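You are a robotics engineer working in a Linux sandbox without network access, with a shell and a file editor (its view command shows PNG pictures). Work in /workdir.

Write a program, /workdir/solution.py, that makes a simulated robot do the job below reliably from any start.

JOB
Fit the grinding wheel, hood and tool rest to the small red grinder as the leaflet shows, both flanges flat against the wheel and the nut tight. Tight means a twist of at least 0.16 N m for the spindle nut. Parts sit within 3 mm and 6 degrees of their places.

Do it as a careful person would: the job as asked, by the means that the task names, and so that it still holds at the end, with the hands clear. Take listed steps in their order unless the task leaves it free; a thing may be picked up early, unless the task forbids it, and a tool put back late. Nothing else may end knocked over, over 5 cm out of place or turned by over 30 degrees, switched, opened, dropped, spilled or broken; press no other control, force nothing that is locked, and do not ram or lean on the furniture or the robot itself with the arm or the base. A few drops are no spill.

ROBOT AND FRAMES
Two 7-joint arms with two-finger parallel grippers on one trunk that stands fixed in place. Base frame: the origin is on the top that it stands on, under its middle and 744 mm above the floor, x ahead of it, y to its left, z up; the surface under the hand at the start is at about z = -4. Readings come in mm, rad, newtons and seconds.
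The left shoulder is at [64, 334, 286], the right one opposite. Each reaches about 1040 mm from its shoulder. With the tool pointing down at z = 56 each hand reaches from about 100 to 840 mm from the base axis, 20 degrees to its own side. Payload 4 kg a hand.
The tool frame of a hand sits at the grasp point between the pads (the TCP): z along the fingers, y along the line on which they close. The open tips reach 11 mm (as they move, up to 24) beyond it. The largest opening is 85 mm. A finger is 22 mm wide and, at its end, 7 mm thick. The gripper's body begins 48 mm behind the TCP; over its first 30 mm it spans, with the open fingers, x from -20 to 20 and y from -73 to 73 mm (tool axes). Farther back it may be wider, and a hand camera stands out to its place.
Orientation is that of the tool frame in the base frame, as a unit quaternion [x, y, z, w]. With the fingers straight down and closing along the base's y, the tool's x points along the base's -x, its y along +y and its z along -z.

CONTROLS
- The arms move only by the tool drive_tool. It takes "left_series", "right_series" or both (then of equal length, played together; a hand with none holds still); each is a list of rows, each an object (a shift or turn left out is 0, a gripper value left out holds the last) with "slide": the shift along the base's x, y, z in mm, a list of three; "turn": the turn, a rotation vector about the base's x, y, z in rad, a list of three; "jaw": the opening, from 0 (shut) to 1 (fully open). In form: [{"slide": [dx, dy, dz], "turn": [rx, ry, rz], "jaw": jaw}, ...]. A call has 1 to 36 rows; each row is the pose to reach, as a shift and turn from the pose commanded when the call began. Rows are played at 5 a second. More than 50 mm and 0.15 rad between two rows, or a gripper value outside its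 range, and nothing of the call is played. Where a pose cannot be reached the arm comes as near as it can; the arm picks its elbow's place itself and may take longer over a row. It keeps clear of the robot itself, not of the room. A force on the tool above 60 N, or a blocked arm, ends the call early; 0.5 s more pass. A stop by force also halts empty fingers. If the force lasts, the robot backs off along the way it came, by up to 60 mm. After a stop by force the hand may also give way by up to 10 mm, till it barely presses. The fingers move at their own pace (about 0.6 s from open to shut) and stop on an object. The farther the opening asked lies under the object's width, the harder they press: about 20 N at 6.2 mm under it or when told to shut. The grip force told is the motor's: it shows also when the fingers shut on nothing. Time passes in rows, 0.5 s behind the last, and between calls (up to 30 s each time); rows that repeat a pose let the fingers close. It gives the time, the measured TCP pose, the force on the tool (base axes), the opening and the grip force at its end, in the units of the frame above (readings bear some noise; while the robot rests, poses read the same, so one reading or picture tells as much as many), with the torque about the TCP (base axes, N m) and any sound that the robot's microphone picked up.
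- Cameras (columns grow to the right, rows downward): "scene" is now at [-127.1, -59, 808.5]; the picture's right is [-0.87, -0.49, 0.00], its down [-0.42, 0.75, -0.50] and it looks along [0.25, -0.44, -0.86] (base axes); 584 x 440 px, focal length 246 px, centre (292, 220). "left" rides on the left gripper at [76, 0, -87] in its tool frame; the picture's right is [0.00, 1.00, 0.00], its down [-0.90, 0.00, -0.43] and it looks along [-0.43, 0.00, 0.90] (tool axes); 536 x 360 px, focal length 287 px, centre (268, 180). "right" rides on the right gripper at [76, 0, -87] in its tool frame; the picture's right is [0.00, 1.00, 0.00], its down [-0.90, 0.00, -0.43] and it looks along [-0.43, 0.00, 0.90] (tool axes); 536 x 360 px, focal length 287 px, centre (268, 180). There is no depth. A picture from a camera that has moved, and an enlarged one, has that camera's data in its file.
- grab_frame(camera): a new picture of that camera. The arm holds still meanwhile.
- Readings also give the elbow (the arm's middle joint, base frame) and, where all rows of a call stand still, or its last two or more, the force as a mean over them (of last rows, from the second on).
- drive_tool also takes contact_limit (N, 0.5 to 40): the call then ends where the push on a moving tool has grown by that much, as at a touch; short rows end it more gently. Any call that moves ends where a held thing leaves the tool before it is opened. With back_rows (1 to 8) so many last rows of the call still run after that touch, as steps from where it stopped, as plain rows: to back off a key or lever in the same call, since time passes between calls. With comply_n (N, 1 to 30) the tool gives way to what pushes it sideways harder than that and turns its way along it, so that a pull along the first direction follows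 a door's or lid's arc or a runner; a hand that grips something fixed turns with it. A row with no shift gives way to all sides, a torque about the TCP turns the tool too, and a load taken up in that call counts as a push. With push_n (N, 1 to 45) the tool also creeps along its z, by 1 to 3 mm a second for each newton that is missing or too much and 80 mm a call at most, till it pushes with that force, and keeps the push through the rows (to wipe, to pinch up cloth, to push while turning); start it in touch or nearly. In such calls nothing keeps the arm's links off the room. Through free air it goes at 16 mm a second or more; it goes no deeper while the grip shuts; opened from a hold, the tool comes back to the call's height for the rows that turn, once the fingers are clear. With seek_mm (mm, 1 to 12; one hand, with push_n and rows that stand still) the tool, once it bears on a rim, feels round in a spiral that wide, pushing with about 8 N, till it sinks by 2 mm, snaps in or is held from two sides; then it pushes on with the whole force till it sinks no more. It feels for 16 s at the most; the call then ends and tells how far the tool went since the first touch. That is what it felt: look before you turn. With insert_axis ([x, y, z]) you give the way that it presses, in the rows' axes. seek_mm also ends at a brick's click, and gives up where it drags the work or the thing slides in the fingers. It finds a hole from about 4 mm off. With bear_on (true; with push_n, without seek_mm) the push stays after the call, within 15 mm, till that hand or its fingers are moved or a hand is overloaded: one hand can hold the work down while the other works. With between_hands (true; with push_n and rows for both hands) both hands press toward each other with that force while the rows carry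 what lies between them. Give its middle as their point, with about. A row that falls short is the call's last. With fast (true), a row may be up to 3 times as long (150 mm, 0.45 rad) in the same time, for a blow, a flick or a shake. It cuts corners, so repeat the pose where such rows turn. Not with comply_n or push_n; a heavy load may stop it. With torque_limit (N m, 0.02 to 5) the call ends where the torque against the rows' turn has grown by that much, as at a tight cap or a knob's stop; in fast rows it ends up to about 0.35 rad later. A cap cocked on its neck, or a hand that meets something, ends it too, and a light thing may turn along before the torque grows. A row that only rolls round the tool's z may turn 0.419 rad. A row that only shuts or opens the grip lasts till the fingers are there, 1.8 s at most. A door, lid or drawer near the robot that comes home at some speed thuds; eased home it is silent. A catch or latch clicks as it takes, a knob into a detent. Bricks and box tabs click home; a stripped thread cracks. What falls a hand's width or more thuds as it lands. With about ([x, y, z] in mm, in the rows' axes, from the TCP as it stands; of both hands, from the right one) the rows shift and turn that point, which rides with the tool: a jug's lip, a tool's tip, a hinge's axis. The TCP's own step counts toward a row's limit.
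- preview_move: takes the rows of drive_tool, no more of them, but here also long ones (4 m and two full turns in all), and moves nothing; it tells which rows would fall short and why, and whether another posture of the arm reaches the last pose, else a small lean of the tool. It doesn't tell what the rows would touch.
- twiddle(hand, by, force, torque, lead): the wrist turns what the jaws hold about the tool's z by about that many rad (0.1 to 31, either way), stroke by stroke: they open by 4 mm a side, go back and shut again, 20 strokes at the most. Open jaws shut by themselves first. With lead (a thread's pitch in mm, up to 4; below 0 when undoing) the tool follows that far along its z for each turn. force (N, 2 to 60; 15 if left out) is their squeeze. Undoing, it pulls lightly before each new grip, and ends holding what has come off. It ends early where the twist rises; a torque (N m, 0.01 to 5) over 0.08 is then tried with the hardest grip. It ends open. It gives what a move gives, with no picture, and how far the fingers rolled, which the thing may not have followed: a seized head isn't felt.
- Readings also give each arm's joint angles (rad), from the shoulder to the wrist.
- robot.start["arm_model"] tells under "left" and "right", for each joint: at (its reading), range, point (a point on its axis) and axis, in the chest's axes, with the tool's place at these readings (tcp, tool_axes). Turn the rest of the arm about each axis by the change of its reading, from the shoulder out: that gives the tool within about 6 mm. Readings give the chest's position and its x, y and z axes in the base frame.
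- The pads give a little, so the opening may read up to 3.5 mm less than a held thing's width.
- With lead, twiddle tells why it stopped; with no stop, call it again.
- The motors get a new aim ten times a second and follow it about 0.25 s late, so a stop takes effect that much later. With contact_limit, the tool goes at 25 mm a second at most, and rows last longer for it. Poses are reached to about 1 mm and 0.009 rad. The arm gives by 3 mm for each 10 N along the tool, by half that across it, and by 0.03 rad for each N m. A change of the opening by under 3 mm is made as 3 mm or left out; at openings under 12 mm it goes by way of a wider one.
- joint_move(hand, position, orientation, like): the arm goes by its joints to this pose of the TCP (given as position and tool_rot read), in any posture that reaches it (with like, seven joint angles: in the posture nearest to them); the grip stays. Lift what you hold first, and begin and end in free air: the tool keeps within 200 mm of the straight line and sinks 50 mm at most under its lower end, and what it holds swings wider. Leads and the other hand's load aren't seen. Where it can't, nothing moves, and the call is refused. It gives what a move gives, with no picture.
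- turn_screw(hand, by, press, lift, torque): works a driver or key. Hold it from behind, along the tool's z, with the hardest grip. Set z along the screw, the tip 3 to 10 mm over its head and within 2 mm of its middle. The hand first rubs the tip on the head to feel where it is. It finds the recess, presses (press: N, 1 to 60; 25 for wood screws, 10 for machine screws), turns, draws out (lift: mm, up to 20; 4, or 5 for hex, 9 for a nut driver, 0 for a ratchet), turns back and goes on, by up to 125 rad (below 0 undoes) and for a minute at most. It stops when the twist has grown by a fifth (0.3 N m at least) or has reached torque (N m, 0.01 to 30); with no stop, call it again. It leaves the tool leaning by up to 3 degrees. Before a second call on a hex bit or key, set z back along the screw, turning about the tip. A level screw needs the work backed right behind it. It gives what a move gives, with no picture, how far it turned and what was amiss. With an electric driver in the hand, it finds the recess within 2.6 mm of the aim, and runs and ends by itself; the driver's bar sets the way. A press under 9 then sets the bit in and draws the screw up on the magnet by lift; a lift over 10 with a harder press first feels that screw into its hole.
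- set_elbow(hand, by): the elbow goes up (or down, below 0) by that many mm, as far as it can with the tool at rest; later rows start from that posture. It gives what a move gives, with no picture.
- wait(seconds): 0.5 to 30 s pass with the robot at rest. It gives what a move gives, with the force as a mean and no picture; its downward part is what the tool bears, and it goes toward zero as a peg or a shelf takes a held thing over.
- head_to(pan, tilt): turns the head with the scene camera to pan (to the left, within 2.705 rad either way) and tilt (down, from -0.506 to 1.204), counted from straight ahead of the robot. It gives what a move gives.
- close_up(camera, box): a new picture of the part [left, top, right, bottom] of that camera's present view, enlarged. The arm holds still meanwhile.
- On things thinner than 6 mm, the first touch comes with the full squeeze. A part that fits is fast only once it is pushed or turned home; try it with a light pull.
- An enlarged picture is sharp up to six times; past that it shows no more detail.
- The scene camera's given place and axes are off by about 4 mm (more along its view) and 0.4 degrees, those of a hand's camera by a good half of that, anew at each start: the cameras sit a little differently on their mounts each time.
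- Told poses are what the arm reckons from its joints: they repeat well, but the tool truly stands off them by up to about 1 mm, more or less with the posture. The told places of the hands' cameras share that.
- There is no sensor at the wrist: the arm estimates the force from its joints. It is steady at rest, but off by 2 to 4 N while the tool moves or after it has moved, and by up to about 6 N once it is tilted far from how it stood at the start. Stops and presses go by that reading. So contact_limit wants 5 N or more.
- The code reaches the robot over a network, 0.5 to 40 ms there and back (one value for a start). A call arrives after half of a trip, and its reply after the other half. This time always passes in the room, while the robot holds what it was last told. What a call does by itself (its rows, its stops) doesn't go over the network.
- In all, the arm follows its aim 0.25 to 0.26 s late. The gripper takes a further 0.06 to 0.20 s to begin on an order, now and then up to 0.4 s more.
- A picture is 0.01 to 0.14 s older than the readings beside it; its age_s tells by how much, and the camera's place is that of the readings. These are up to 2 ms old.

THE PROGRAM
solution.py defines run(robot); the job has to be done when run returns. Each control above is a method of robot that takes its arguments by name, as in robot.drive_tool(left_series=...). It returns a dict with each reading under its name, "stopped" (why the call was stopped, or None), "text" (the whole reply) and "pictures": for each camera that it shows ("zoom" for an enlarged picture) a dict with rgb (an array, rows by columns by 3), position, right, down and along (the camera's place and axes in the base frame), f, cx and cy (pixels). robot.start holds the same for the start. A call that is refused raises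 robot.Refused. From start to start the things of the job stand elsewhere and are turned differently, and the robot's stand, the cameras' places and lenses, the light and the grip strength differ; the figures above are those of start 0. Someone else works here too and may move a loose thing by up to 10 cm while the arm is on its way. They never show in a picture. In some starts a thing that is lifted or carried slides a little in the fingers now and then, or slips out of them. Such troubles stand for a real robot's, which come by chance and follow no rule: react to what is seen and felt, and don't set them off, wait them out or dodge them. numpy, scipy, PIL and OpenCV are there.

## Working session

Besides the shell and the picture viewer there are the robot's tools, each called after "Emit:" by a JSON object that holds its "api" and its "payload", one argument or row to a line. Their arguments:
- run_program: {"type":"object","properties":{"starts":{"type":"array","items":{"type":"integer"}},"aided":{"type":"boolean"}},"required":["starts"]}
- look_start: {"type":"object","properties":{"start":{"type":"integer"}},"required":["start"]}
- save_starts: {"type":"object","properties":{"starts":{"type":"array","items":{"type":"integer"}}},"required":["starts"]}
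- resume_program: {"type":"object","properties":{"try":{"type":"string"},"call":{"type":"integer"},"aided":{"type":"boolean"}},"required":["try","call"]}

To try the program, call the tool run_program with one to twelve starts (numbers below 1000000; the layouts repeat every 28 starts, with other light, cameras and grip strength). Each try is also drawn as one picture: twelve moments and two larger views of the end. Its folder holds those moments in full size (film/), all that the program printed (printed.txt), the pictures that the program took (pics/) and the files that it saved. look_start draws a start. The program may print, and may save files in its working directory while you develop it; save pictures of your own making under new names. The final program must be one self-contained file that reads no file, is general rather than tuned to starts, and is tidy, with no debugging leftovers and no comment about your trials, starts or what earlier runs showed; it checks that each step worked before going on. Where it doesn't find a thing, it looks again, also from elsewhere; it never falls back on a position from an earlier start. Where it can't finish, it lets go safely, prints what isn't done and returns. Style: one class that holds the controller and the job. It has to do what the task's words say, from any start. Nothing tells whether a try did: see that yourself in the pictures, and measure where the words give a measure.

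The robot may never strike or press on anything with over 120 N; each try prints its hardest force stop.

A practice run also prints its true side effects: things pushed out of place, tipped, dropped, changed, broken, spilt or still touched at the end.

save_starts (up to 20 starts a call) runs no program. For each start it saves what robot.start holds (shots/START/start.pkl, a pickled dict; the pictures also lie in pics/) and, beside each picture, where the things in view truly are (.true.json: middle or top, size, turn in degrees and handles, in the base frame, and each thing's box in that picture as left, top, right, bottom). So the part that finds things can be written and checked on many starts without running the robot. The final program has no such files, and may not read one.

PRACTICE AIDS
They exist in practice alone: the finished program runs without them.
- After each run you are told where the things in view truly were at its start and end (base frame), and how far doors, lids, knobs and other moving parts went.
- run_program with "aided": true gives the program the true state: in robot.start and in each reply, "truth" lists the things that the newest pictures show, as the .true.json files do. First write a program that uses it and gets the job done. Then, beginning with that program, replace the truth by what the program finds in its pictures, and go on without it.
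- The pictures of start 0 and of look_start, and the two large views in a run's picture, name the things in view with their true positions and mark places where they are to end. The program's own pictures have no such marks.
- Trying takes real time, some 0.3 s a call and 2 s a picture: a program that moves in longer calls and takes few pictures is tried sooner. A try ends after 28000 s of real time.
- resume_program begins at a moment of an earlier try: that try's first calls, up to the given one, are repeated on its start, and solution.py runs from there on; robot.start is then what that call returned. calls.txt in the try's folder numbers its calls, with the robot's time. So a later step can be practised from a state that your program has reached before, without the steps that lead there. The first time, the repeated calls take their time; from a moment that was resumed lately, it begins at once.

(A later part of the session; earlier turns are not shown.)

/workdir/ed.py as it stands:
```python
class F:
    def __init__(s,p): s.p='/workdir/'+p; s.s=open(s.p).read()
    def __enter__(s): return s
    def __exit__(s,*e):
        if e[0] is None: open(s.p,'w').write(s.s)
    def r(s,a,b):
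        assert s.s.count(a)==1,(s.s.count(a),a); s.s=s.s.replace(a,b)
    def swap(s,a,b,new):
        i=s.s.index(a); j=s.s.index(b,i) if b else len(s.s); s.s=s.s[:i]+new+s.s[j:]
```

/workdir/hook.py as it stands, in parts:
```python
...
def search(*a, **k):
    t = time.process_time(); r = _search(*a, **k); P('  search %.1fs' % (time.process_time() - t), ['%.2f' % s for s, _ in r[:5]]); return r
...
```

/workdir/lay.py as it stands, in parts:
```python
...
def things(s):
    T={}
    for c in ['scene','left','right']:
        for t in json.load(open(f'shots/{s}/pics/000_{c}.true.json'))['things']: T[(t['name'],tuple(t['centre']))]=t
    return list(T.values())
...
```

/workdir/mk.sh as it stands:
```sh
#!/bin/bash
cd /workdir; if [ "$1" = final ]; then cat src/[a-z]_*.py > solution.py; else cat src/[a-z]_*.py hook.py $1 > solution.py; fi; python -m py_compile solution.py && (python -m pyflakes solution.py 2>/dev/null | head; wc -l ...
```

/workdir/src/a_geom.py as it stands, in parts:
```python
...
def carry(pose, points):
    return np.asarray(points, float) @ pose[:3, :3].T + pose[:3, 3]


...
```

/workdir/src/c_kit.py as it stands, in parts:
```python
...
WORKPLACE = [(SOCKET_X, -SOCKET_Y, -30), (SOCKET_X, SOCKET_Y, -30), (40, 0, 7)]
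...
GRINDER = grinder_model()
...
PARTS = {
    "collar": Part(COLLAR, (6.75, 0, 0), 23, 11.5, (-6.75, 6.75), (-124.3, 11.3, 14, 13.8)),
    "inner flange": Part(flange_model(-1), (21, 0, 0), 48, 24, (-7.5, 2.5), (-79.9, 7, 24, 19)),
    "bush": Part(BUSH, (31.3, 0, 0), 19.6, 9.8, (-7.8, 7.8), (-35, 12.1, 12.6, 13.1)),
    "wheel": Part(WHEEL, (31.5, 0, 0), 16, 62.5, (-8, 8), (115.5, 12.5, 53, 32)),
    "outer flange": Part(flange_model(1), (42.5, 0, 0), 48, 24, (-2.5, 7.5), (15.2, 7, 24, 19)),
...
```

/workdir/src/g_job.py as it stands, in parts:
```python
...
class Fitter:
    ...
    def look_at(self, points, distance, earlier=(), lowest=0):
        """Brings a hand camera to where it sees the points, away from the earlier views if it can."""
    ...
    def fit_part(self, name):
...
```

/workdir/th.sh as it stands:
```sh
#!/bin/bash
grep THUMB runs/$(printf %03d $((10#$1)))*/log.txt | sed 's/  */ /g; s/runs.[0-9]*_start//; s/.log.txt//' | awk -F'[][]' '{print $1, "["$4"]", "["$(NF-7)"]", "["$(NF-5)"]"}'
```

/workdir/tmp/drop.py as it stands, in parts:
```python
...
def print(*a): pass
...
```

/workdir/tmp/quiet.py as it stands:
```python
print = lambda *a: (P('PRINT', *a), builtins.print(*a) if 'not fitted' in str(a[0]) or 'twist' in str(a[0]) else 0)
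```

```bash
cd /workdir && cat hook.py; cat lg.sh; python - <<'E'
from PIL import Image, ImageDraw
ns=['627_right','628_zoom','633_zoom','635_zoom','646_right','647_zoom','654_right','655_zoom','662_right','663_zoom','668_right','669_zoom']
W,H=536,360
m=Image.new('RGB',(W*3,H*4))
for i,n in enumerate(ns):
    im=Image.open(f'runs/072_start246/pics/{n}.png').convert('RGB'); im.thumbnail((W,H))
    ImageDraw.Draw(im).text((3,3),n,fill='yellow')
    m.paste(im,(i%3*W,i//3*H))
m.save('tmp/m2.png')
E
```

```text
# ---- dev hook
import pickle, time, traceback, sys, builtins
_max = builtins.max
np.set_printoptions(suppress=True, precision=1, linewidth=200)
_log = open('log.txt', 'w'); _F = {'n': 0, 'self': None, 'last': None}
def P(*a):
    builtins.print('%4d %5.0f' % (len(_F.get('rec', [])), _F['self'].state['time_s'] if _F['self'] else 0), *a, file=_log, flush=True)
def _ps(T): return '%s y%.1f t%.1f k%.3f' % (T[:3, 3], np.degrees(heading(T)), np.degrees(np.arccos(rigid(T)[2, 2].clip(-1, 1))), np.linalg.norm(T[:3, 0]))
def _overlay(view, items, k=1.0):
    im = np.ascontiguousarray((255 * (view['rgb'][:, :, ::-1] / 255.) ** .8).astype(np.uint8))
    for model, pose in items:
        f = probe(view, model, pose, .5)
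        if not f: continue
        ok = (f['weights'] * (np.abs(f['offsets']) < max(1, .25 * f['zoom']))).max(1)
        for p, o in zip(f['pixels'], ok):
            cv2.circle(im, tuple(((p - .5) * 16).astype(int).tolist()), 14, (0, 255, 0) if o > .4 else (255, 0, 255), -1, cv2.LINE_AA, 4)
    return cv2.resize(im, (536, 360))
_fit = fit
def _ov(tag, S, extra=''):
    V = {}
    for v, m, p in S: V.setdefault(id(v['rgb']), (v, []))[1].append((m, p))
    _F['n'] += 1; counts = np.array([support(*e) for e in S])
    cv2.imwrite('o%03d_%s.jpg' % (_F['n'], tag.replace(' ', '')), np.hstack([_overlay(*x) for x in list(V.values())[-2:]]))
    P('  fit', _F['n'], tag, 'share %.2f' % share(counts), int(counts[:, 1].sum()), _ps(S[0][2]), 'f%d' % S[-1][0]['f'], extra)
def fit(scene, spread, blurs):
    values, counts = _fit(scene, spread, blurs)
    fr = sys._getframe(1)
    while fr.f_code.co_name not in vars(Fitter): fr = fr.f_back
    if fr.f_code.co_name in ('spot', 'measure_grinder'): _ov(fr.f_code.co_name + '_' + str(fr.f_locals.get('name', '')), scene(values))
    return values, counts
_best_of = best_of
def best_of(results):
    r = _best_of(results); fr = sys._getframe(1); L = fr.f_locals; n = fr.f_code.co_name
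    vs = {'sight': lambda: [L['zoom']], 'second_look': lambda: L['both'], 'measure_held': lambda: L['views'][1:]}.get(n)
    if vs:
        T = r[-1]; nm = L.get('name') or _F['self'].held.name
        _ov(n + '_' + nm, [(v, PARTS[nm].model, T) for v in vs()], 'min %.2f ' % r[1] + _cmp(0, nm, T) if n == 'second_look' else 'score %.2f' % r[0])
    return r
_search = search
def search(*a, **k):
    t = time.process_time(); r = _search(*a, **k); P('  search %.1fs' % (time.process_time() - t), ['%.2f' % s for s, _ in r[:5]]); return r
_NAMES = {'collar': 'spacer collar', 'inner flange': 'wheel flange', 'outer flange': 'wheel flange', 'bush': 'reducing bush', 'wheel': 'grinding wheel', 'nut': 'spindle nut', 'hood': 'wheel hood', 'tool rest': 'tool rest', 'rack': 'wheel rack', 'leaflet': 'leaflet', 'holder': 'peg holder'}
_MID = {'inner flange': (-2.5, 0, 0), 'outer flange': (2.5, 0, 0), 'hood': (0, 23.3, 9.7), 'tool rest': (0, 0, -24.1), 'rack': (0, 0, 16), 'leaflet': (0, 0, 132.5), 'holder': (0, 0, 17)}
def _cmp(self, name, pose):
    key = 'leaflet' if 'leaflet' in name else name
    T = [t for t in _F.get('truth', []) if t['name'] == _NAMES.get(key)]
    if not T: return ''
    c = carry(pose, _MID.get(key, (0, 0, 0))); t = min(T, key=lambda t: np.linalg.norm(c - t['centre']))
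    return 'ERR %s true %s yaw %s tilt %s' % (c - t['centre'], t['centre'], t['yaw'], t['tilt'])
def _wrap(name, after=None):
    f = getattr(Fitter, name, None)
    if f is None: return
    def g(self, *a, **k):
        _F['self'] = self
        try: r = f(self, *a, **k)
        except MISHAPS as e:
            if _F['last'] is not e: P('!!', name, e, traceback.format_exc() if isinstance(e, ValueError) else '')
            _F['last'] = e; raise
        if after: after(self, r, *a, **k)
        return r
    setattr(Fitter, name, g)
def _call(self, r, control, **k):
    _F.setdefault('rec', []).append((control, k, {a: ({c: {x: y for x, y in p.items() if x != 'rgb'} for c, p in b.items()} if a == 'pictures' else b) for a, b in r.items()}))
    if r.get('truth'):
        names = {t['name'] for t in r['truth']}
        _F['truth'] = [t for t in _F.get('truth', []) if t['name'] not in names or t['name'] == 'leaflet' and t not in r['truth']] + r['truth']
    ex = [l for l in r['text'].split('\n') if not l.startswith(('left', 'right', 'chest', 'head', 'time'))]
    if ex and control in ('drive_tool', 'joint_move', 'wait'): P('  text', control, ex)
_wrap('call', _call)
_wrap('note', lambda s, r, name, pose: P('note', name, _ps(pose), _cmp(s, name, pose)))
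_wrap('find_leaflets', lambda s, r, *a: [P('note leaflet 0', _ps(p), _cmp(s, n, p)) for n, (_, p) in s.things.items() if 'leaflet' in n])
_wrap('by_joints', lambda s, r, g, j: P('  jm', s.hand, sys._getframe(2).f_code.co_name, g[:3, 3], j, s.reading('joint angles') * JOINT_SIGNS[s.hand]))
_wrap('travel', lambda s, r, c, *a, **k: P('  travel', s.hand, c[0][:3, 3], 'tilt %.2f' % np.arccos(-c[0][2, 2].clip(-1, 1)), s.reading('joint angles') * JOINT_SIGNS[s.hand], 'plan', s.posture(c)))
_tilt = lambda T: np.degrees(np.arccos(-T[2, 2].clip(-1, 1)))
_wrap('plan', lambda s, r, n: P('PLAN', n, r.hand, 'final' if r.final else 'REGRASP ' + _ps(r.goal), 'w%.0f c%.1f' % r.grasp[1:], 'tips', carry(r.grasp.tool, (0, 0, tip_reach(r.grasp.width))), 'z', r.grasp.tool[:3, 2], 'x', r.grasp.tool[:3, 0], 'tilts %.0f %.0f' % (_tilt(r.start @ r.grasp.tool), _tilt(r.goal @ r.grasp.tool))))
_wrap('sight', lambda s, r, n, *a, **k: P('sight', n, _ps(r), _cmp(s, n, r)))
_wrap('close_look', lambda s, r, n, v, m: _ov('close_' + n, [(r[1], PARTS[n].model, r[2][0])], 'res %.2f ' % r[0] + _cmp(s, n, r[2][0])))
_wrap('inspect', lambda s, r, n: P('OFF', n, '%.1f %.3f' % tuple(s.off_seat(n)), (inverse(s.way_in(n)[0]) @ s.things[n][1])[:3, 3]))
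_wrap('measure_held', lambda s, r: P('held', s.held[0], s.held[1][:3, 3], _cmp(s, s.held[0], s.tool() @ s.held[1]), 'G', _ps(s.things['grinder'][1])))
def _pushed(s, r, home, *a):
    R = s.at_grinder()[:3, :3]; P('push', r, difference(home, s.tool())[0] @ R, 'F', s.reading('contact_force') @ R, _cmp(s, s.held[0], s.tool() @ s.held[1]))
_wrap('push_home', _pushed); _wrap('ease_on_wheel', _pushed)
_wrap('feel_spindle', lambda s, r: P('feel %.1f' % r, s.reading('contact_force'), s.lag()[0]))
_wrap('start_thread', lambda s, r, w: P('thread', r, '%.1f' % (s.lag()[0] @ w)))
_th = Fitter.thumb_nut
def _th2(s, stroke, press):
    log = []; c = s.call
    def call(control, **k):
        r = c(control, **k); A = s.tool()[:3, :3]
        log.append('%s' % np.round(s.reading('contact_force') @ A).astype(int)); return r
    s.call = call
    try: r = _th(s, stroke, press)
    finally: del s.call
    P('THUMB %.2f' % r, 'press', press, ''.join(log)); _F.setdefault('tw', []).append('%.2f' % r); return r
Fitter.thumb_nut = _th2
_wrap('tighten', lambda s, r: P('TWISTS', *_F.pop('tw', [])))
for _n in ('take', 'insert', 'find', 'locate', 'set_down', 'let_go', 'advance', 'measure_grinder', 'recover'): _wrap(_n)
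def _pic(s, v, *a, **k):
    if _F.get('keep'): _F.setdefault('views', []).append((len(_F['rec']), {k: (cv2.imencode('.png', x.astype(np.uint8))[1] if k == 'rgb' else x) for k, x in v.items() if k != 'tone'}, _F.get('truth'), s.size, s.bench))
_wrap('picture', _pic)
_MODELS = dict({n: p.model for n, p in PARTS.items()}, G=GRINDER, R=RACK, H=HOLDER, B=BENCH, T=TRUNK, C=COLUMN, L=LEAFLET)
def _save(self, tag):
    d = {k: v for k, v in vars(self).items() if k not in ('robot', 'state')}; d['held'] = d['held'] and tuple(d['held'])
    with open('state_%s.pkl' % tag.replace(' ', ''), 'wb') as f:
        p = pickle.Pickler(f); p.persistent_id = lambda o: next((n for n, m in _MODELS.items() if o is m), None); p.dump((len(_F['rec']), d))
def _load(f):
    u = pickle.Unpickler(f); u.persistent_load = _MODELS.get; return u.load()
def _case(name):
    f = getattr(Fitter, name)
    def g(self, *a, **k):
        d = {k: (dict(v) if isinstance(v, dict) else v) for k, v in vars(self).items() if k not in ('robot', 'bare')}; d['held'] = d['held'] and tuple(d['held']); d['state'].pop('pictures', 0)
        _F.setdefault('cases', []).append((name, len(_F['rec']), d, a)); return f(self, *a, **k)
    setattr(Fitter, name, g)
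for _n in ('measure_held', 'inspect', 'plan'): _case(_n)
_fp0 = Fitter.fit_part
def _fp1(self, name): _save(self, name); return _fp0(self, name)
Fitter.fit_part = _fp1
_run = run
def run(robot):
    t = time.process_time()
    try: _run(robot)
    except Exception:
        P(traceback.format_exc()); builtins.print(traceback.format_exc()[-100:])
    P('cpu %.0f' % (time.process_time() - t))
    if _F.get('cases'):
        with open('cases.pkl', 'wb') as f:
            p = pickle.Pickler(f); p.persistent_id = lambda o: next((n for n, m in _MODELS.items() if o is m), None); p.dump(_F['cases'])
    pickle.dump(({a: ({c: {x: y for x, y in p.items() if x != 'rgb'} for c, p in b.items()} if a == 'pictures' else b) for a, b in robot.start.items()}, _F.get('rec')), open('rec.pkl', 'wb'))
_F['keep'] = True
#!/bin/bash
# lg.sh RUN START FROMCALL TOCALL [exclude-regex]
awk -v a=$3 -v b=$4 '$1~/^[0-9]+$/ && $1+0>=a && $1+0<=b' runs/$(printf %03d $((10#$1)))_start$2/log.txt | grep -Ev "${5:-  fit|  text|search}" | sed 's/  */ /g; s/k1.000//' | cut -c1-${W:-170}
```

View /workdir/tmp/m2.png

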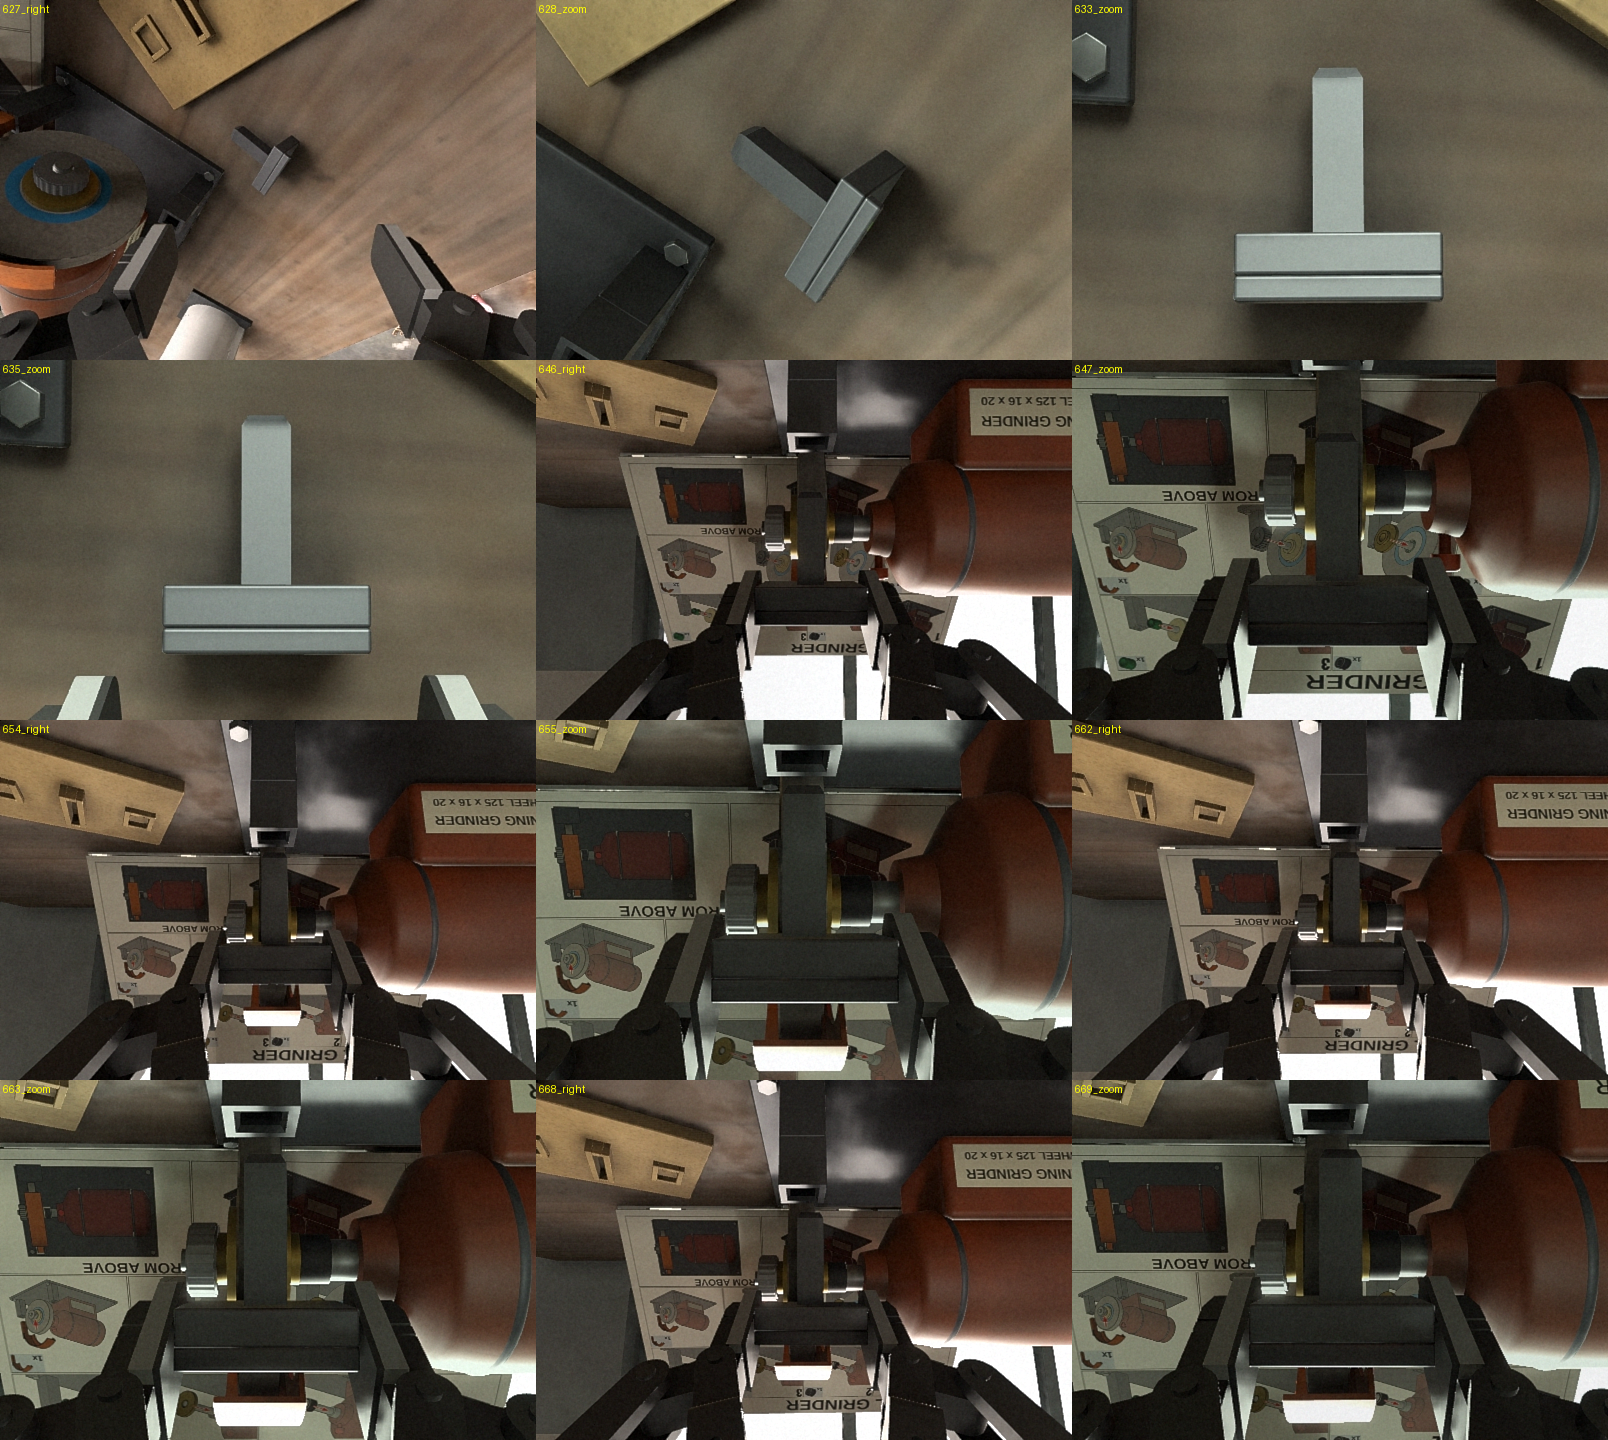

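```bash
cd /workdir && cat > tmp/drift.py <<'E'
import glob,re,numpy as np
np.set_printoptions(suppress=True,precision=1)
rows=[]
for f in sorted(glob.glob('runs/0[4-6]*/log.txt')):
    G0=None; out=[]; tilt=None; n=0
    for l in open(f):
        m=re.search(r'held (\w+ ?\w*) \[.*G \[([^\]]*)\] y([-\d.]+)',l)
        t=re.search(r'travel \w+ \[[^\]]*\] tilt ([\d.]+)',l)
        if t: tilt=float(t.group(1))
        if m:
            G=np.array(m.group(2).split(),float); a=np.radians(float(m.group(3)))
            if m.group(1).startswith('hood'): G0=G
            if m.group(1).startswith('tool') and G0 is not None:
                d=G-G0; out.append((tilt,round(d[0]*np.cos(a)+d[1]*np.sin(a),1),round(-d[0]*np.sin(a)+d[1]*np.cos(a),1)))
    if out: rows.append((max(np.hypot(*o[1:]) for o in out),f,out))
print(len(rows),np.percentile([r[0] for r in rows],[50,90,99]))
for r in sorted(rows)[::-1][:22]: print(r[1][5:-8],[tuple(map(float,o)) for o in r[2]])
E
python tmp/drift.py
```

```text
92 [1.3 2.8 3.7]
062_start151 [(0.01, -0.4, 4.5)]
052_start74 [(0.26, 1.4, 3.3)]
055_start77 [(0.52, -0.7, 3.2)]
060_start143 [(0.79, 1.5, 2.9)]
060_start146 [(0.26, 0.6, 3.1)]
061_start74 [(0.26, 1.7, 2.5)]
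058_start74 [(0.26, 1.6, 2.5)]
040_start84 [(0.27, -0.0, 2.9)]
060_start140 [(1.05, -0.7, 2.2), (1.05, -1.0, 2.7)]
053_start92 [(0.13, 0.7, 2.7)]
043_start92 [(0.13, 0.4, 2.7)]
055_start92 [(0.13, 0.3, 2.6)]
043_start78 [(0.52, 1.4, 2.1)]
043_start90 [(0.26, -0.3, 2.5)]
040_start74 [(0.26, 1.0, 2.2)]
059_start93 [(0.13, -0.2, 2.4)]
040_start78 [(0.52, 1.4, 1.9)]
062_start155 [(0.01, 0.2, 2.3)]
062_start148 [(0.13, -1.0, 2.0)]
040_start70 [(0.26, 0.2, 2.2)]
043_start115 [(0.52, -1.6, 1.5)]
062_start152 [(0.26, -1.2, 1.8)]
```

```bash
cd /workdir && python - <<'E'
from ed import F
with F('src/g_job.py') as f:
    f.r('''    def work(self):
        left = list(PARTS)
''','''    def check_hood(self, grinder):
        """The hood sits loose and may have been touched. It is judged by the grinder's pose that it was fitted to."""
        self.things["grinder"] = (GRINDER, grinder)
        self.look_at(carry(grinder, WORKPLACE), 300)
        self.fit_part("hood")

    def work(self):
        left = list(PARTS)
''')
    f.r('''                self.fit_part(left[0])
                left.pop(0)
            self.look_at(carry(self.things["grinder"][1], WORKPLACE), 300)
            self.fit_part("hood")  # it sits loose, and may have been touched since
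''','''                grinder = self.things["grinder"][1]
                self.fit_part(left[0])
                left.pop(0)
            self.check_hood(grinder)
''')
E
./mk.sh tmp/quiet.py
```

```text
1951 solution.py
```

Emit:
{"api": "run_program", "payload": {
  "starts": [246,248]
}}

```text
start 246: the program ran to its end; ended at 784 s after 544 calls; force stops 0; side effects: none; picture: runs/073_start246/film.png
truly, at the start (base frame, mm): spacer collar middle [236.0, -699.0, 15.0], turned -33.0 degrees; wheel flange middle [214.0, -732.0, 26.0], turned 147.0 degrees; reducing bush middle [190.0, -769.0, 13.0], turned -33.0 degrees; grinding wheel middle [113.0, -885.0, 62.0], turned -33.0 degrees; wheel flange middle [163.0, -810.0, 26.0], turned -33.0 degrees; tool rest middle [200.0, -303.0, 22.0], turned 101.0 degrees; wheel hood middle [335.0, -220.0, 62.0], turned -70.0 degrees; spindle nut middle [142.0, -843.0, 20.0], turned -33.0 degrees; burnt clutch shoe middle [379.0, -70.0, 5.0], turned -87.0 degrees; burnt clutch shoe middle [385.0, 5.0, 5.0], turned -94.0 degrees; relined clutch shoe middle [391.0, 78.0, 4.0], turned -107.0 degrees; peg holder middle [406.0, -249.0, 11.0], turned -70.0 degrees; wheel rack middle [172.0, -796.0, 10.0], turned -123.0 degrees; relined clutch shoe middle [235.0, -61.0, 4.0], turned -98.0 degrees; relined clutch shoe middle [240.0, 14.0, 4.0], turned -89.0 degrees; knurled nut middle [405.0, 149.0, 1.0], turned -94.0 degrees
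truly, at the end (base frame, mm): spacer collar middle [238.0, -572.0, 88.0], turned -4.0 degrees; grinding wheel middle [237.0, -595.0, 87.0], turned -4.0 degrees; tool rest middle [161.0, -590.0, 64.0], turned -94.0 degrees; wheel hood middle [256.0, -597.0, 94.0], turned -94.0 degrees; spindle nut middle [235.0, -618.0, 88.0], turned -4.0 degrees; leaflet middle [437.0, -608.0, 126.0], turned -95.0 degrees; wheel rack middle [172.0, -796.0, 10.0], turned -123.0 degrees

start 248: the program ran to its end; ended at 970 s after 637 calls; force stops 0; side effects: none; picture: runs/073_start248/film.png
truly, at the start (base frame, mm): wheel flange middle [139.0, -771.0, 31.0], turned 176.0 degrees; grinding wheel middle [124.0, -963.0, 68.0], turned -4.0 degrees; wheel flange middle [131.0, -868.0, 31.0], turned -4.0 degrees; tool rest middle [199.0, -263.0, 37.0], turned -128.0 degrees; wheel hood middle [137.0, -158.0, 68.0], turned -74.0 degrees; spindle nut middle [128.0, -909.0, 24.0], turned -4.0 degrees; leaflet middle [418.0, -634.0, 142.0], turned -99.0 degrees; burnt clutch shoe middle [307.0, -67.0, 8.0], turned -86.0 degrees; burnt clutch shoe middle [311.0, 8.0, 8.0], turned -93.0 degrees; relined clutch shoe middle [315.0, 82.0, 8.0], turned -106.0 degrees; leaflet middle [521.0, 234.0, 142.0], turned -93.0 degrees; knurled nut middle [328.0, 153.0, 5.0], turned -93.0 degrees; peg holder middle [209.0, -193.0, 15.0], turned -74.0 degrees
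truly, at the end (base frame, mm): spacer collar middle [177.0, -575.0, 95.0], turned -3.0 degrees; grinding wheel middle [176.0, -599.0, 94.0], turned -3.0 degrees; tool rest middle [97.0, -595.0, 71.0], turned -93.0 degrees; wheel hood middle [196.0, -600.0, 102.0], turned -93.0 degrees; spindle nut middle [175.0, -623.0, 95.0], turned -3.0 degrees; leaflet middle [418.0, -634.0, 142.0], turned -99.0 degrees; wheel rack middle [133.0, -851.0, 14.0], turned -94.0 degrees
```

```bash
cd /workdir && for s in 246 248; do echo == $s; grep -E "PRINT|!!|held (hood|tool)|OFF (hood|tool)|TWISTS|note leaflet" runs/073_start$s/log.txt | sed 's/  */ /g' | cut -c1-170; done; cat runs/072_start248/printed.txt
```

```text
== 246
 20 25 note leaflet 0 [593.5 227.7 -4.3] y-94.1 t0.0 k0.992 
 20 25 note leaflet 0 [ 436.5 -602.1 -4.9] y-94.8 t0.0 k0.996 
 464 668 TWISTS 0.28
 484 696 held hood [-82.5 -0.6 18.4] G [ 236.7 -565.3 87.5] y-94.1 t0.0 k0.929
 492 708 OFF hood 1.1 0.029 [-0.2 -0.7 -1. ]
 511 745 held tool rest [-0.9 -0.3 1.5] G [ 240.9 -565.5 87.5] y-94.1 t0.0 k0.929
 517 752 held tool rest [-0.3 -0.1 1.9] G [ 241. -565.8 87.5] y-94.1 t0.0 k0.929
 523 758 held tool rest [-0.3 0. 1.9] G [ 240.5 -565.7 87.5] y-94.1 t0.0 k0.929
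 529 764 held tool rest [-0.6 -0.3 1.8] G [ 240.7 -565.8 87.5] y-94.1 t0.0 k0.929
 537 775 OFF tool rest 1.0 0.004 [-0.4 1. 0. ]
 544 784 OFF hood 0.6 0.019 [-0.4 0.6 -0.6]
== 248
 23 26 note leaflet 0 [520.6 230.9 -5.1] y-93.4 t0.0 k1.089 
 50 50 note leaflet 0 [520.6 230.9 -5.1] y-93.4 t0.0 k1.089 
 50 50 note leaflet 0 [ 391.6 -728.9 -1.1] y-98.8 t0.0 k0.981 
 517 738 TWISTS 0.13 0.25
 530 753 !! take the hood has slipped 
 530 753 PRINT the hood has slipped
 564 816 held hood [-79.3 -0.7 52.4] G [ 175.7 -567.8 95.4] y-92.7 t0.0 k0.967
 572 827 OFF hood 1.0 0.018 [ 0.1 -0.4 -1.1]
 622 953 held tool rest [-1.5 -0.9 5.6] G [ 177. -567.4 95.4] y-92.7 t0.0 k0.967
 630 966 OFF tool rest 1.2 0.000 [-0.1 1.2 0. ]
 637 970 OFF hood 1.6 0.017 [-0.2 -1.4 -0.5]
the wheel has slipped
the wheel has slipped
the hood has slipped
the tool rest is not where it should be
```

View /workdir/runs/073_start248/film.png

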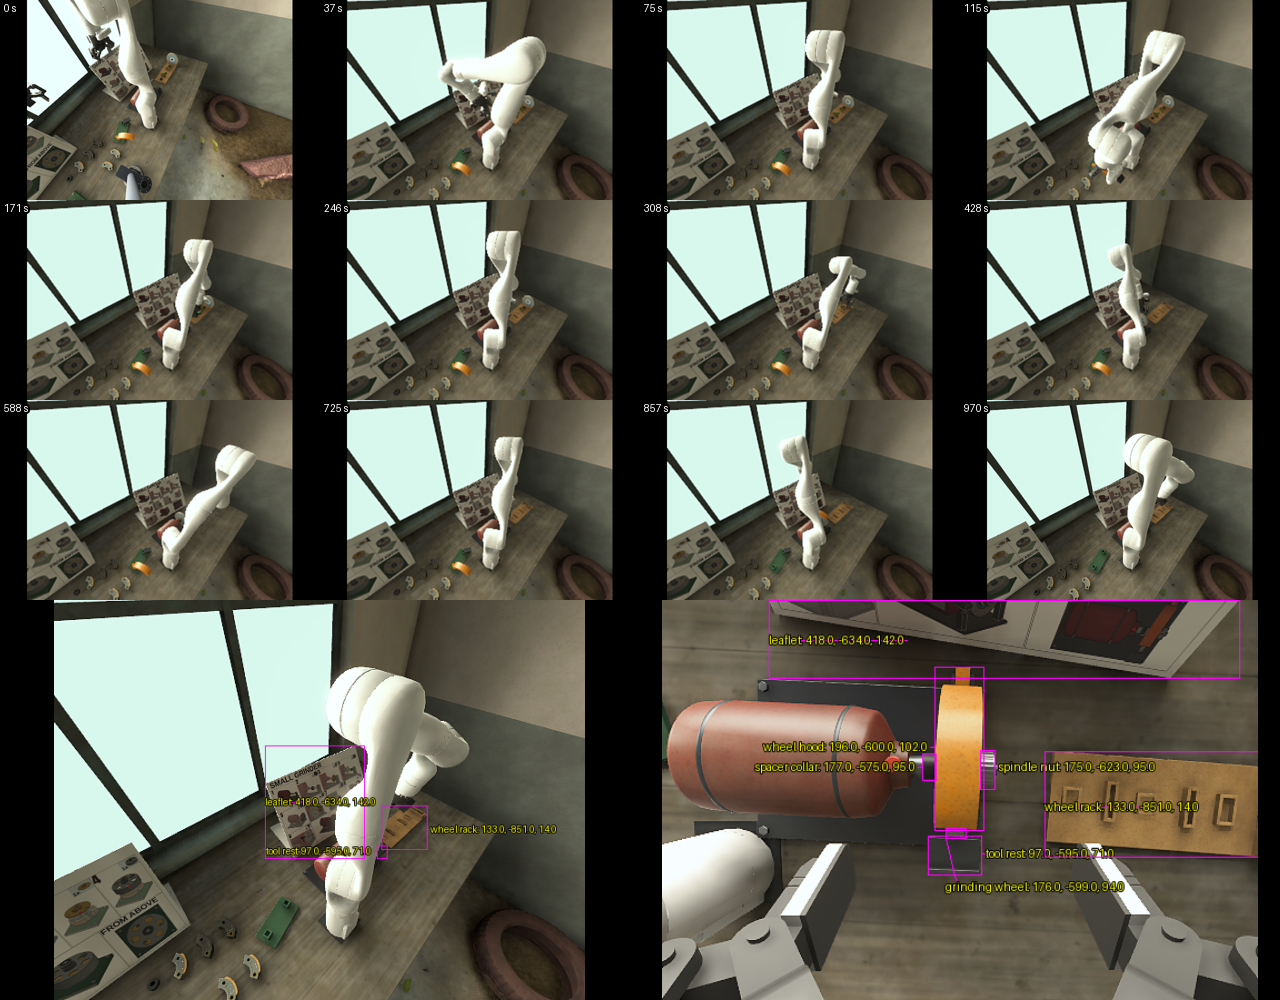

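```bash
cd /workdir && awk '$1+0<=50' runs/073_start248/log.txt | grep -v text | sed 's/  */ /g' | cut -c1-150; python - <<'E'
from PIL import Image, ImageDraw
import glob
fs=sorted(glob.glob('runs/073_start248/o*leaflet*.jpg'))+sorted(glob.glob('runs/073_start248/pics/0[0-5]*_scene.png'))+sorted(glob.glob('runs/073_start248/pics/0[3-5]*_right.png'))
print(fs)
W,H=536,360
m=Image.new('RGB',(W*4,H*((len(fs)+3)//4)))
for i,n in enumerate(fs):
    im=Image.open(n).convert('RGB'); im.thumbnail((W,H))
    ImageDraw.Draw(im).text((3,3),n.split('/')[-1],fill='yellow')
    m.paste(im,(i%4*W,i//4*H))
m.thumbnail((2000,2000)); m.save('tmp/m2.png')
E
```

```text
 5 11 jm right fold [ 388.8 -477.2 850.6] [-0.4 0. 0. 0.3 0. 1.8 0. ] [ 0.1 -0. -0.5 0.3 -0. 1.8 0. ]
 10 21 jm left fold [310. 70.7 850.6] [-0.8 0. 0. 0.3 0. 1.8 0. ] [-0.8 -0. 0.1 0.3 -0. 1.8 0. ]
 12 22 search 1.6s ['0.57', '0.44', '0.41', '0.40', '0.39']
 12 22 fit 1 spot_leaflet share 0.63 235 [520.2 229.5 -5.3] y-93.3 t0.0 k1.089 f262 
 13 22 fit 2 spot_leaflet share 0.65 235 [520.6 230.9 -5.1] y-93.4 t0.0 k1.089 f932 
 13 22 fit 3 spot_leaflet share 0.40 235 [566.9 201.2 -4.9] y-93.5 t0.0 k0.953 f262 
 14 22 fit 4 spot_leaflet share 0.36 235 [567.6 202.6 -4.6] y-93.6 t0.0 k0.953 f1133 
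 14 22 fit 5 spot_leaflet share 0.50 209 [ 428.1 -529.3 -4.3] y-98.6 t0.0 k1.087 f262 
 15 22 fit 6 spot_leaflet share 0.50 208 [ 427.9 -528.7 -4.5] y-98.8 t0.0 k1.088 f932 
 15 22 fit 7 spot_leaflet share 0.27 235 [ 453.8 -558.5 -5.7] y-77.6 t0.0 k0.961 f262 
 16 22 fit 8 spot_leaflet share 0.15 235 [ 451.4 -558. -6.6] y-78.6 t0.0 k0.942 f985 
 18 26 search 1.4s ['0.42', '0.41', '0.41', '0.40', '0.40']
 18 26 fit 9 spot_leaflet share 0.38 235 [ 549.5 -515.5 -4.5] y-31.2 t0.0 k1.115 f262 
 19 26 fit 10 spot_leaflet share 0.29 235 [ 543.6 -513.2 -6.6] y-30.8 t0.0 k1.115 f873 
 19 26 fit 11 spot_leaflet share 0.30 235 [ 679.9 -533.6 -11.3] y-28.4 t0.0 k0.830 f262 
 20 26 fit 12 spot_leaflet share 0.25 235 [ 679.3 -531.9 -12. ] y-28.7 t0.0 k0.818 f1285 
 20 26 fit 13 spot_leaflet share 0.29 209 [ 453.9 -544.7 -9.9] y-74.9 t0.0 k0.921 f262 
 21 26 fit 14 spot_leaflet share 0.17 206 [ 452.8 -548.2 -9.5] y-75.2 t0.0 k0.916 f907 
 21 26 fit 15 spot_leaflet share 0.38 235 [ 641.7 -571.3 -1.1] y-30.9 t0.0 k1.117 f262 
 22 26 fit 16 spot_leaflet share 0.29 235 [ 650.8 -576.6 2.9] y-30.9 t0.0 k1.103 f950 
 22 26 fit 17 spot_leaflet share 0.30 232 [ 460.1 -462.3 -4.3] y-30.9 t0.0 k1.117 f262 
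 23 26 fit 18 spot_leaflet share 0.23 228 [ 455.7 -462.8 -5.2] y-30.1 t0.0 k1.121 f800 
 23 26 note leaflet 0 [520.6 230.9 -5.1] y-93.4 t0.0 k1.089 
 24 31 jm right fold [ 388.7 -477.1 405.8] [-0.4 0.1 0. 1.4 -0. 1.6 0. ] [-0.4 0.1 -0.1 1.4 0. 1.6 -0. ]
 28 37 travel right [ 162.5 -436.2 331.6] tilt 0.66 [-0.1 -0.1 0.2 2.1 -0.4 1.7 2.5] plan [ 0.1 -0.1 0. 2.1 -0.4 1.7 2.5]
 29 37 search 2.2s ['0.48', '0.28', '0.27', '0.24', '0.23']
 29 37 fit 19 spot_grinder share 0.60 540 [ 177.1 -569. 96. ] y-92.8 t0.0 k0.966 f286 
 30 37 fit 20 spot_grinder share 0.67 541 [ 177.2 -569. 96. ] y-92.8 t0.0 k0.969 f421 
 30 37 note grinder [ 177.2 -569. 96. ] y-92.8 t0.0 k0.969 
 34 44 travel right [ 341.1 -570.2 399.9] tilt 0.36 [-0.4 0.1 -0.1 1.5 -0.4 1.6 1.7] plan [-0.4 0.1 -0. 1.5 -0.4 1.6 1.7]
 35 44 search 0.6s ['0.49', '0.48', '0.46', '0.41', '0.39']
 35 44 fit 21 spot_leaflet share 0.42 194 [ 469.6 -584.1 -0.3] y-98.5 t0.0 k0.911 f286 
 36 44 fit 22 spot_leaflet share 0.43 195 [ 469.3 -584.1 -0.3] y-98.4 t0.0 k0.911 f350 
 36 44 fit 23 spot_leaflet share 0.32 194 [ 405.2 -629.5 -1.4] y-100.3 t0.0 k1.010 f286 
 37 44 fit 24 spot_leaflet share 0.32 194 [ 405. -629.7 -1.3] y-100.4 t0.0 k1.012 f286 
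 37 44 fit 25 spot_leaflet share 0.34 212 [ 416.5 -611.3 -1. ] y-99.3 t0.0 k0.958 f286 
 38 44 fit 26 spot_leaflet share 0.39 212 [ 415.6 -612.5 -1. ] y-98.8 t0.0 k0.961 f286 
 38 44 fit 27 spot_leaflet share 0.23 185 [ 454.2 -556. -0.6] y-112.6 t0.0 k0.935 f286 
 39 44 fit 28 spot_leaflet share 0.20 186 [ 454.4 -557.8 -0.8] y-112.1 t0.0 k0.931 f335 
 39 44 fit 29 spot_leaflet share 0.47 164 [ 391.9 -729.3 -0.9] y-98.8 t0.0 k0.983 f286 
 40 44 fit 30 spot_leaflet share 0.56 165 [ 391.6 -728.9 -1.1] y-98.8 t0.0 k0.981 f323 
 44 50 travel right [ 270.7 -655.3 395.3] tilt 0.06 [-0.8 0.2 -0.2 1.4 -0. 1.6 1.4] plan [-0.9 0.2 0. 1.4 -0.1 1.6 1.4]
 45 50 search 0.6s ['0.54', '0.49', '0.47', '0.45', '0.42']
 45 50 fit 31 spot_leaflet share 0.48 205 [ 405.8 -642. -2.1] y-99.0 t0.0 k0.984 f286 
 46 50 fit 32 spot_leaflet share 0.48 206 [ 404.9 -644.7 -2.5] y-98.8 t0.0 k0.978 f301 
 46 50 fit 33 spot_leaflet share 0.46 206 [ 409.7 -609.3 0.1] y-99.0 t0.0 k0.973 f286 
 47 50 fit 34 spot_leaflet share 0.50 205 [ 409.2 -612.9 -0. ] y-98.9 t0.0 k0.981 f320 
 47 50 fit 35 spot_leaflet share 0.23 176 [ 466.2 -543. 0.6] y-112.3 t0.0 k0.990 f286 
 48 50 fit 36 spot_leaflet share 0.23 177 [ 465.9 -543.4 0.1] y-112.5 t0.0 k0.974 f385 
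 48 50 fit 37 spot_leaflet share 0.36 211 [ 424.6 -685.5 -1.3] y-99.0 t0.0 k0.899 f286 
 49 50 fit 38 spot_leaflet share 0.35 211 [ 424.2 -685.1 -1.4] y-98.9 t0.0 k0.900 f302 
 49 50 fit 39 spot_leaflet share 0.42 176 [ 474.7 -686.1 0.1] y-99.2 t0.0 k0.942 f286 
 50 50 fit 40 spot_leaflet share 0.44 174 [ 475.5 -686. 0.3] y-99.3 t0.0 k0.945 f320 
 50 50 note leaflet 0 [520.6 230.9 -5.1] y-93.4 t0.0 k1.089 
 50 50 note leaflet 0 [ 391.6 -728.9 -1.1] y-98.8 t0.0 k0.981 
['runs/073_start248/o001_spot_leaflet.jpg', 'runs/073_start248/o002_spot_leaflet.jpg', 'runs/073_start248/o003_spot_leaflet.jpg', 'runs/073_start248/o004_spot_leaflet.jpg', 'runs/073_start248/o005_spot_leaflet.jpg', 'runs/073_start248/o006_spot_leaflet.jpg', 'runs/073_start248/o007_spot_leaflet.jpg', 'runs/073_start248/o008_spot_leaflet.jpg', 'runs/073_start248/o009_spot_leaflet.jpg', 'runs/073_start248/o010_spot_leaflet.jpg', 'runs/073_start248/o011_spot_leaflet.jpg', 'runs/073_start248/o012_spot_leaflet.jpg', 'runs/073_start248/o013_spot_leaflet.jpg', 'runs/073_start248/o014_spot_leaflet.jpg', 'runs/073_start248/o015_spot_leaflet.jpg', 'runs/073_start248/o016_spot_leaflet.jpg', 'runs/073_start248/o017_spot_leaflet.jpg', 'runs/073_start248/o018_spot_leaflet.jpg', 'runs/073_start248/o021_spot_leaflet.jpg', 'runs/073_start248/o022_spot_leaflet.jpg', 'runs/073_start248/o023_spot_leaflet.jpg', 'runs/073_start248/o024_spot_leaflet.jpg', 'runs/073_start248/o025_spot_leaflet.jpg', 'runs/073_start248/o026_spot_leaflet.jpg', 'runs/073_start248/o027_spot_leaflet.jpg', 'runs/073_start248/o028_spot_leaflet.jpg', 'runs/073_start248/o029_spot_leaflet.jpg', 'runs/073_start248/o030_spot_leaflet.jpg', 'runs/073_start248/o031_spot_leaflet.jpg', 'runs/073_start248/o032_spot_leaflet.jpg', 'runs/073_start248/o033_spot_leaflet.jpg',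 'runs/073_start248/o034_spot_leaflet.jpg', 'runs/073_start248/o035_spot_leaflet.jpg', 'runs/073_start248/o036_spot_leaflet.jpg', 'runs/073_start248/o037_spot_leaflet.jpg', 'runs/073_start248/o038_spot_leaflet.jpg', 'runs/073_start248/o039_spot_leaflet.jpg', 'runs/073_start248/o040_spot_leaflet.jpg', 'runs/073_start248/pics/000_scene.png', 'runs/073_start248/pics/014_scene.png', 'runs/073_start248/pics/020_scene.png', 'runs/073_start248/pics/033_right.png', 'runs/073_start248/pics/040_right.png', 'runs/073_start248/pics/051_right.png']
```

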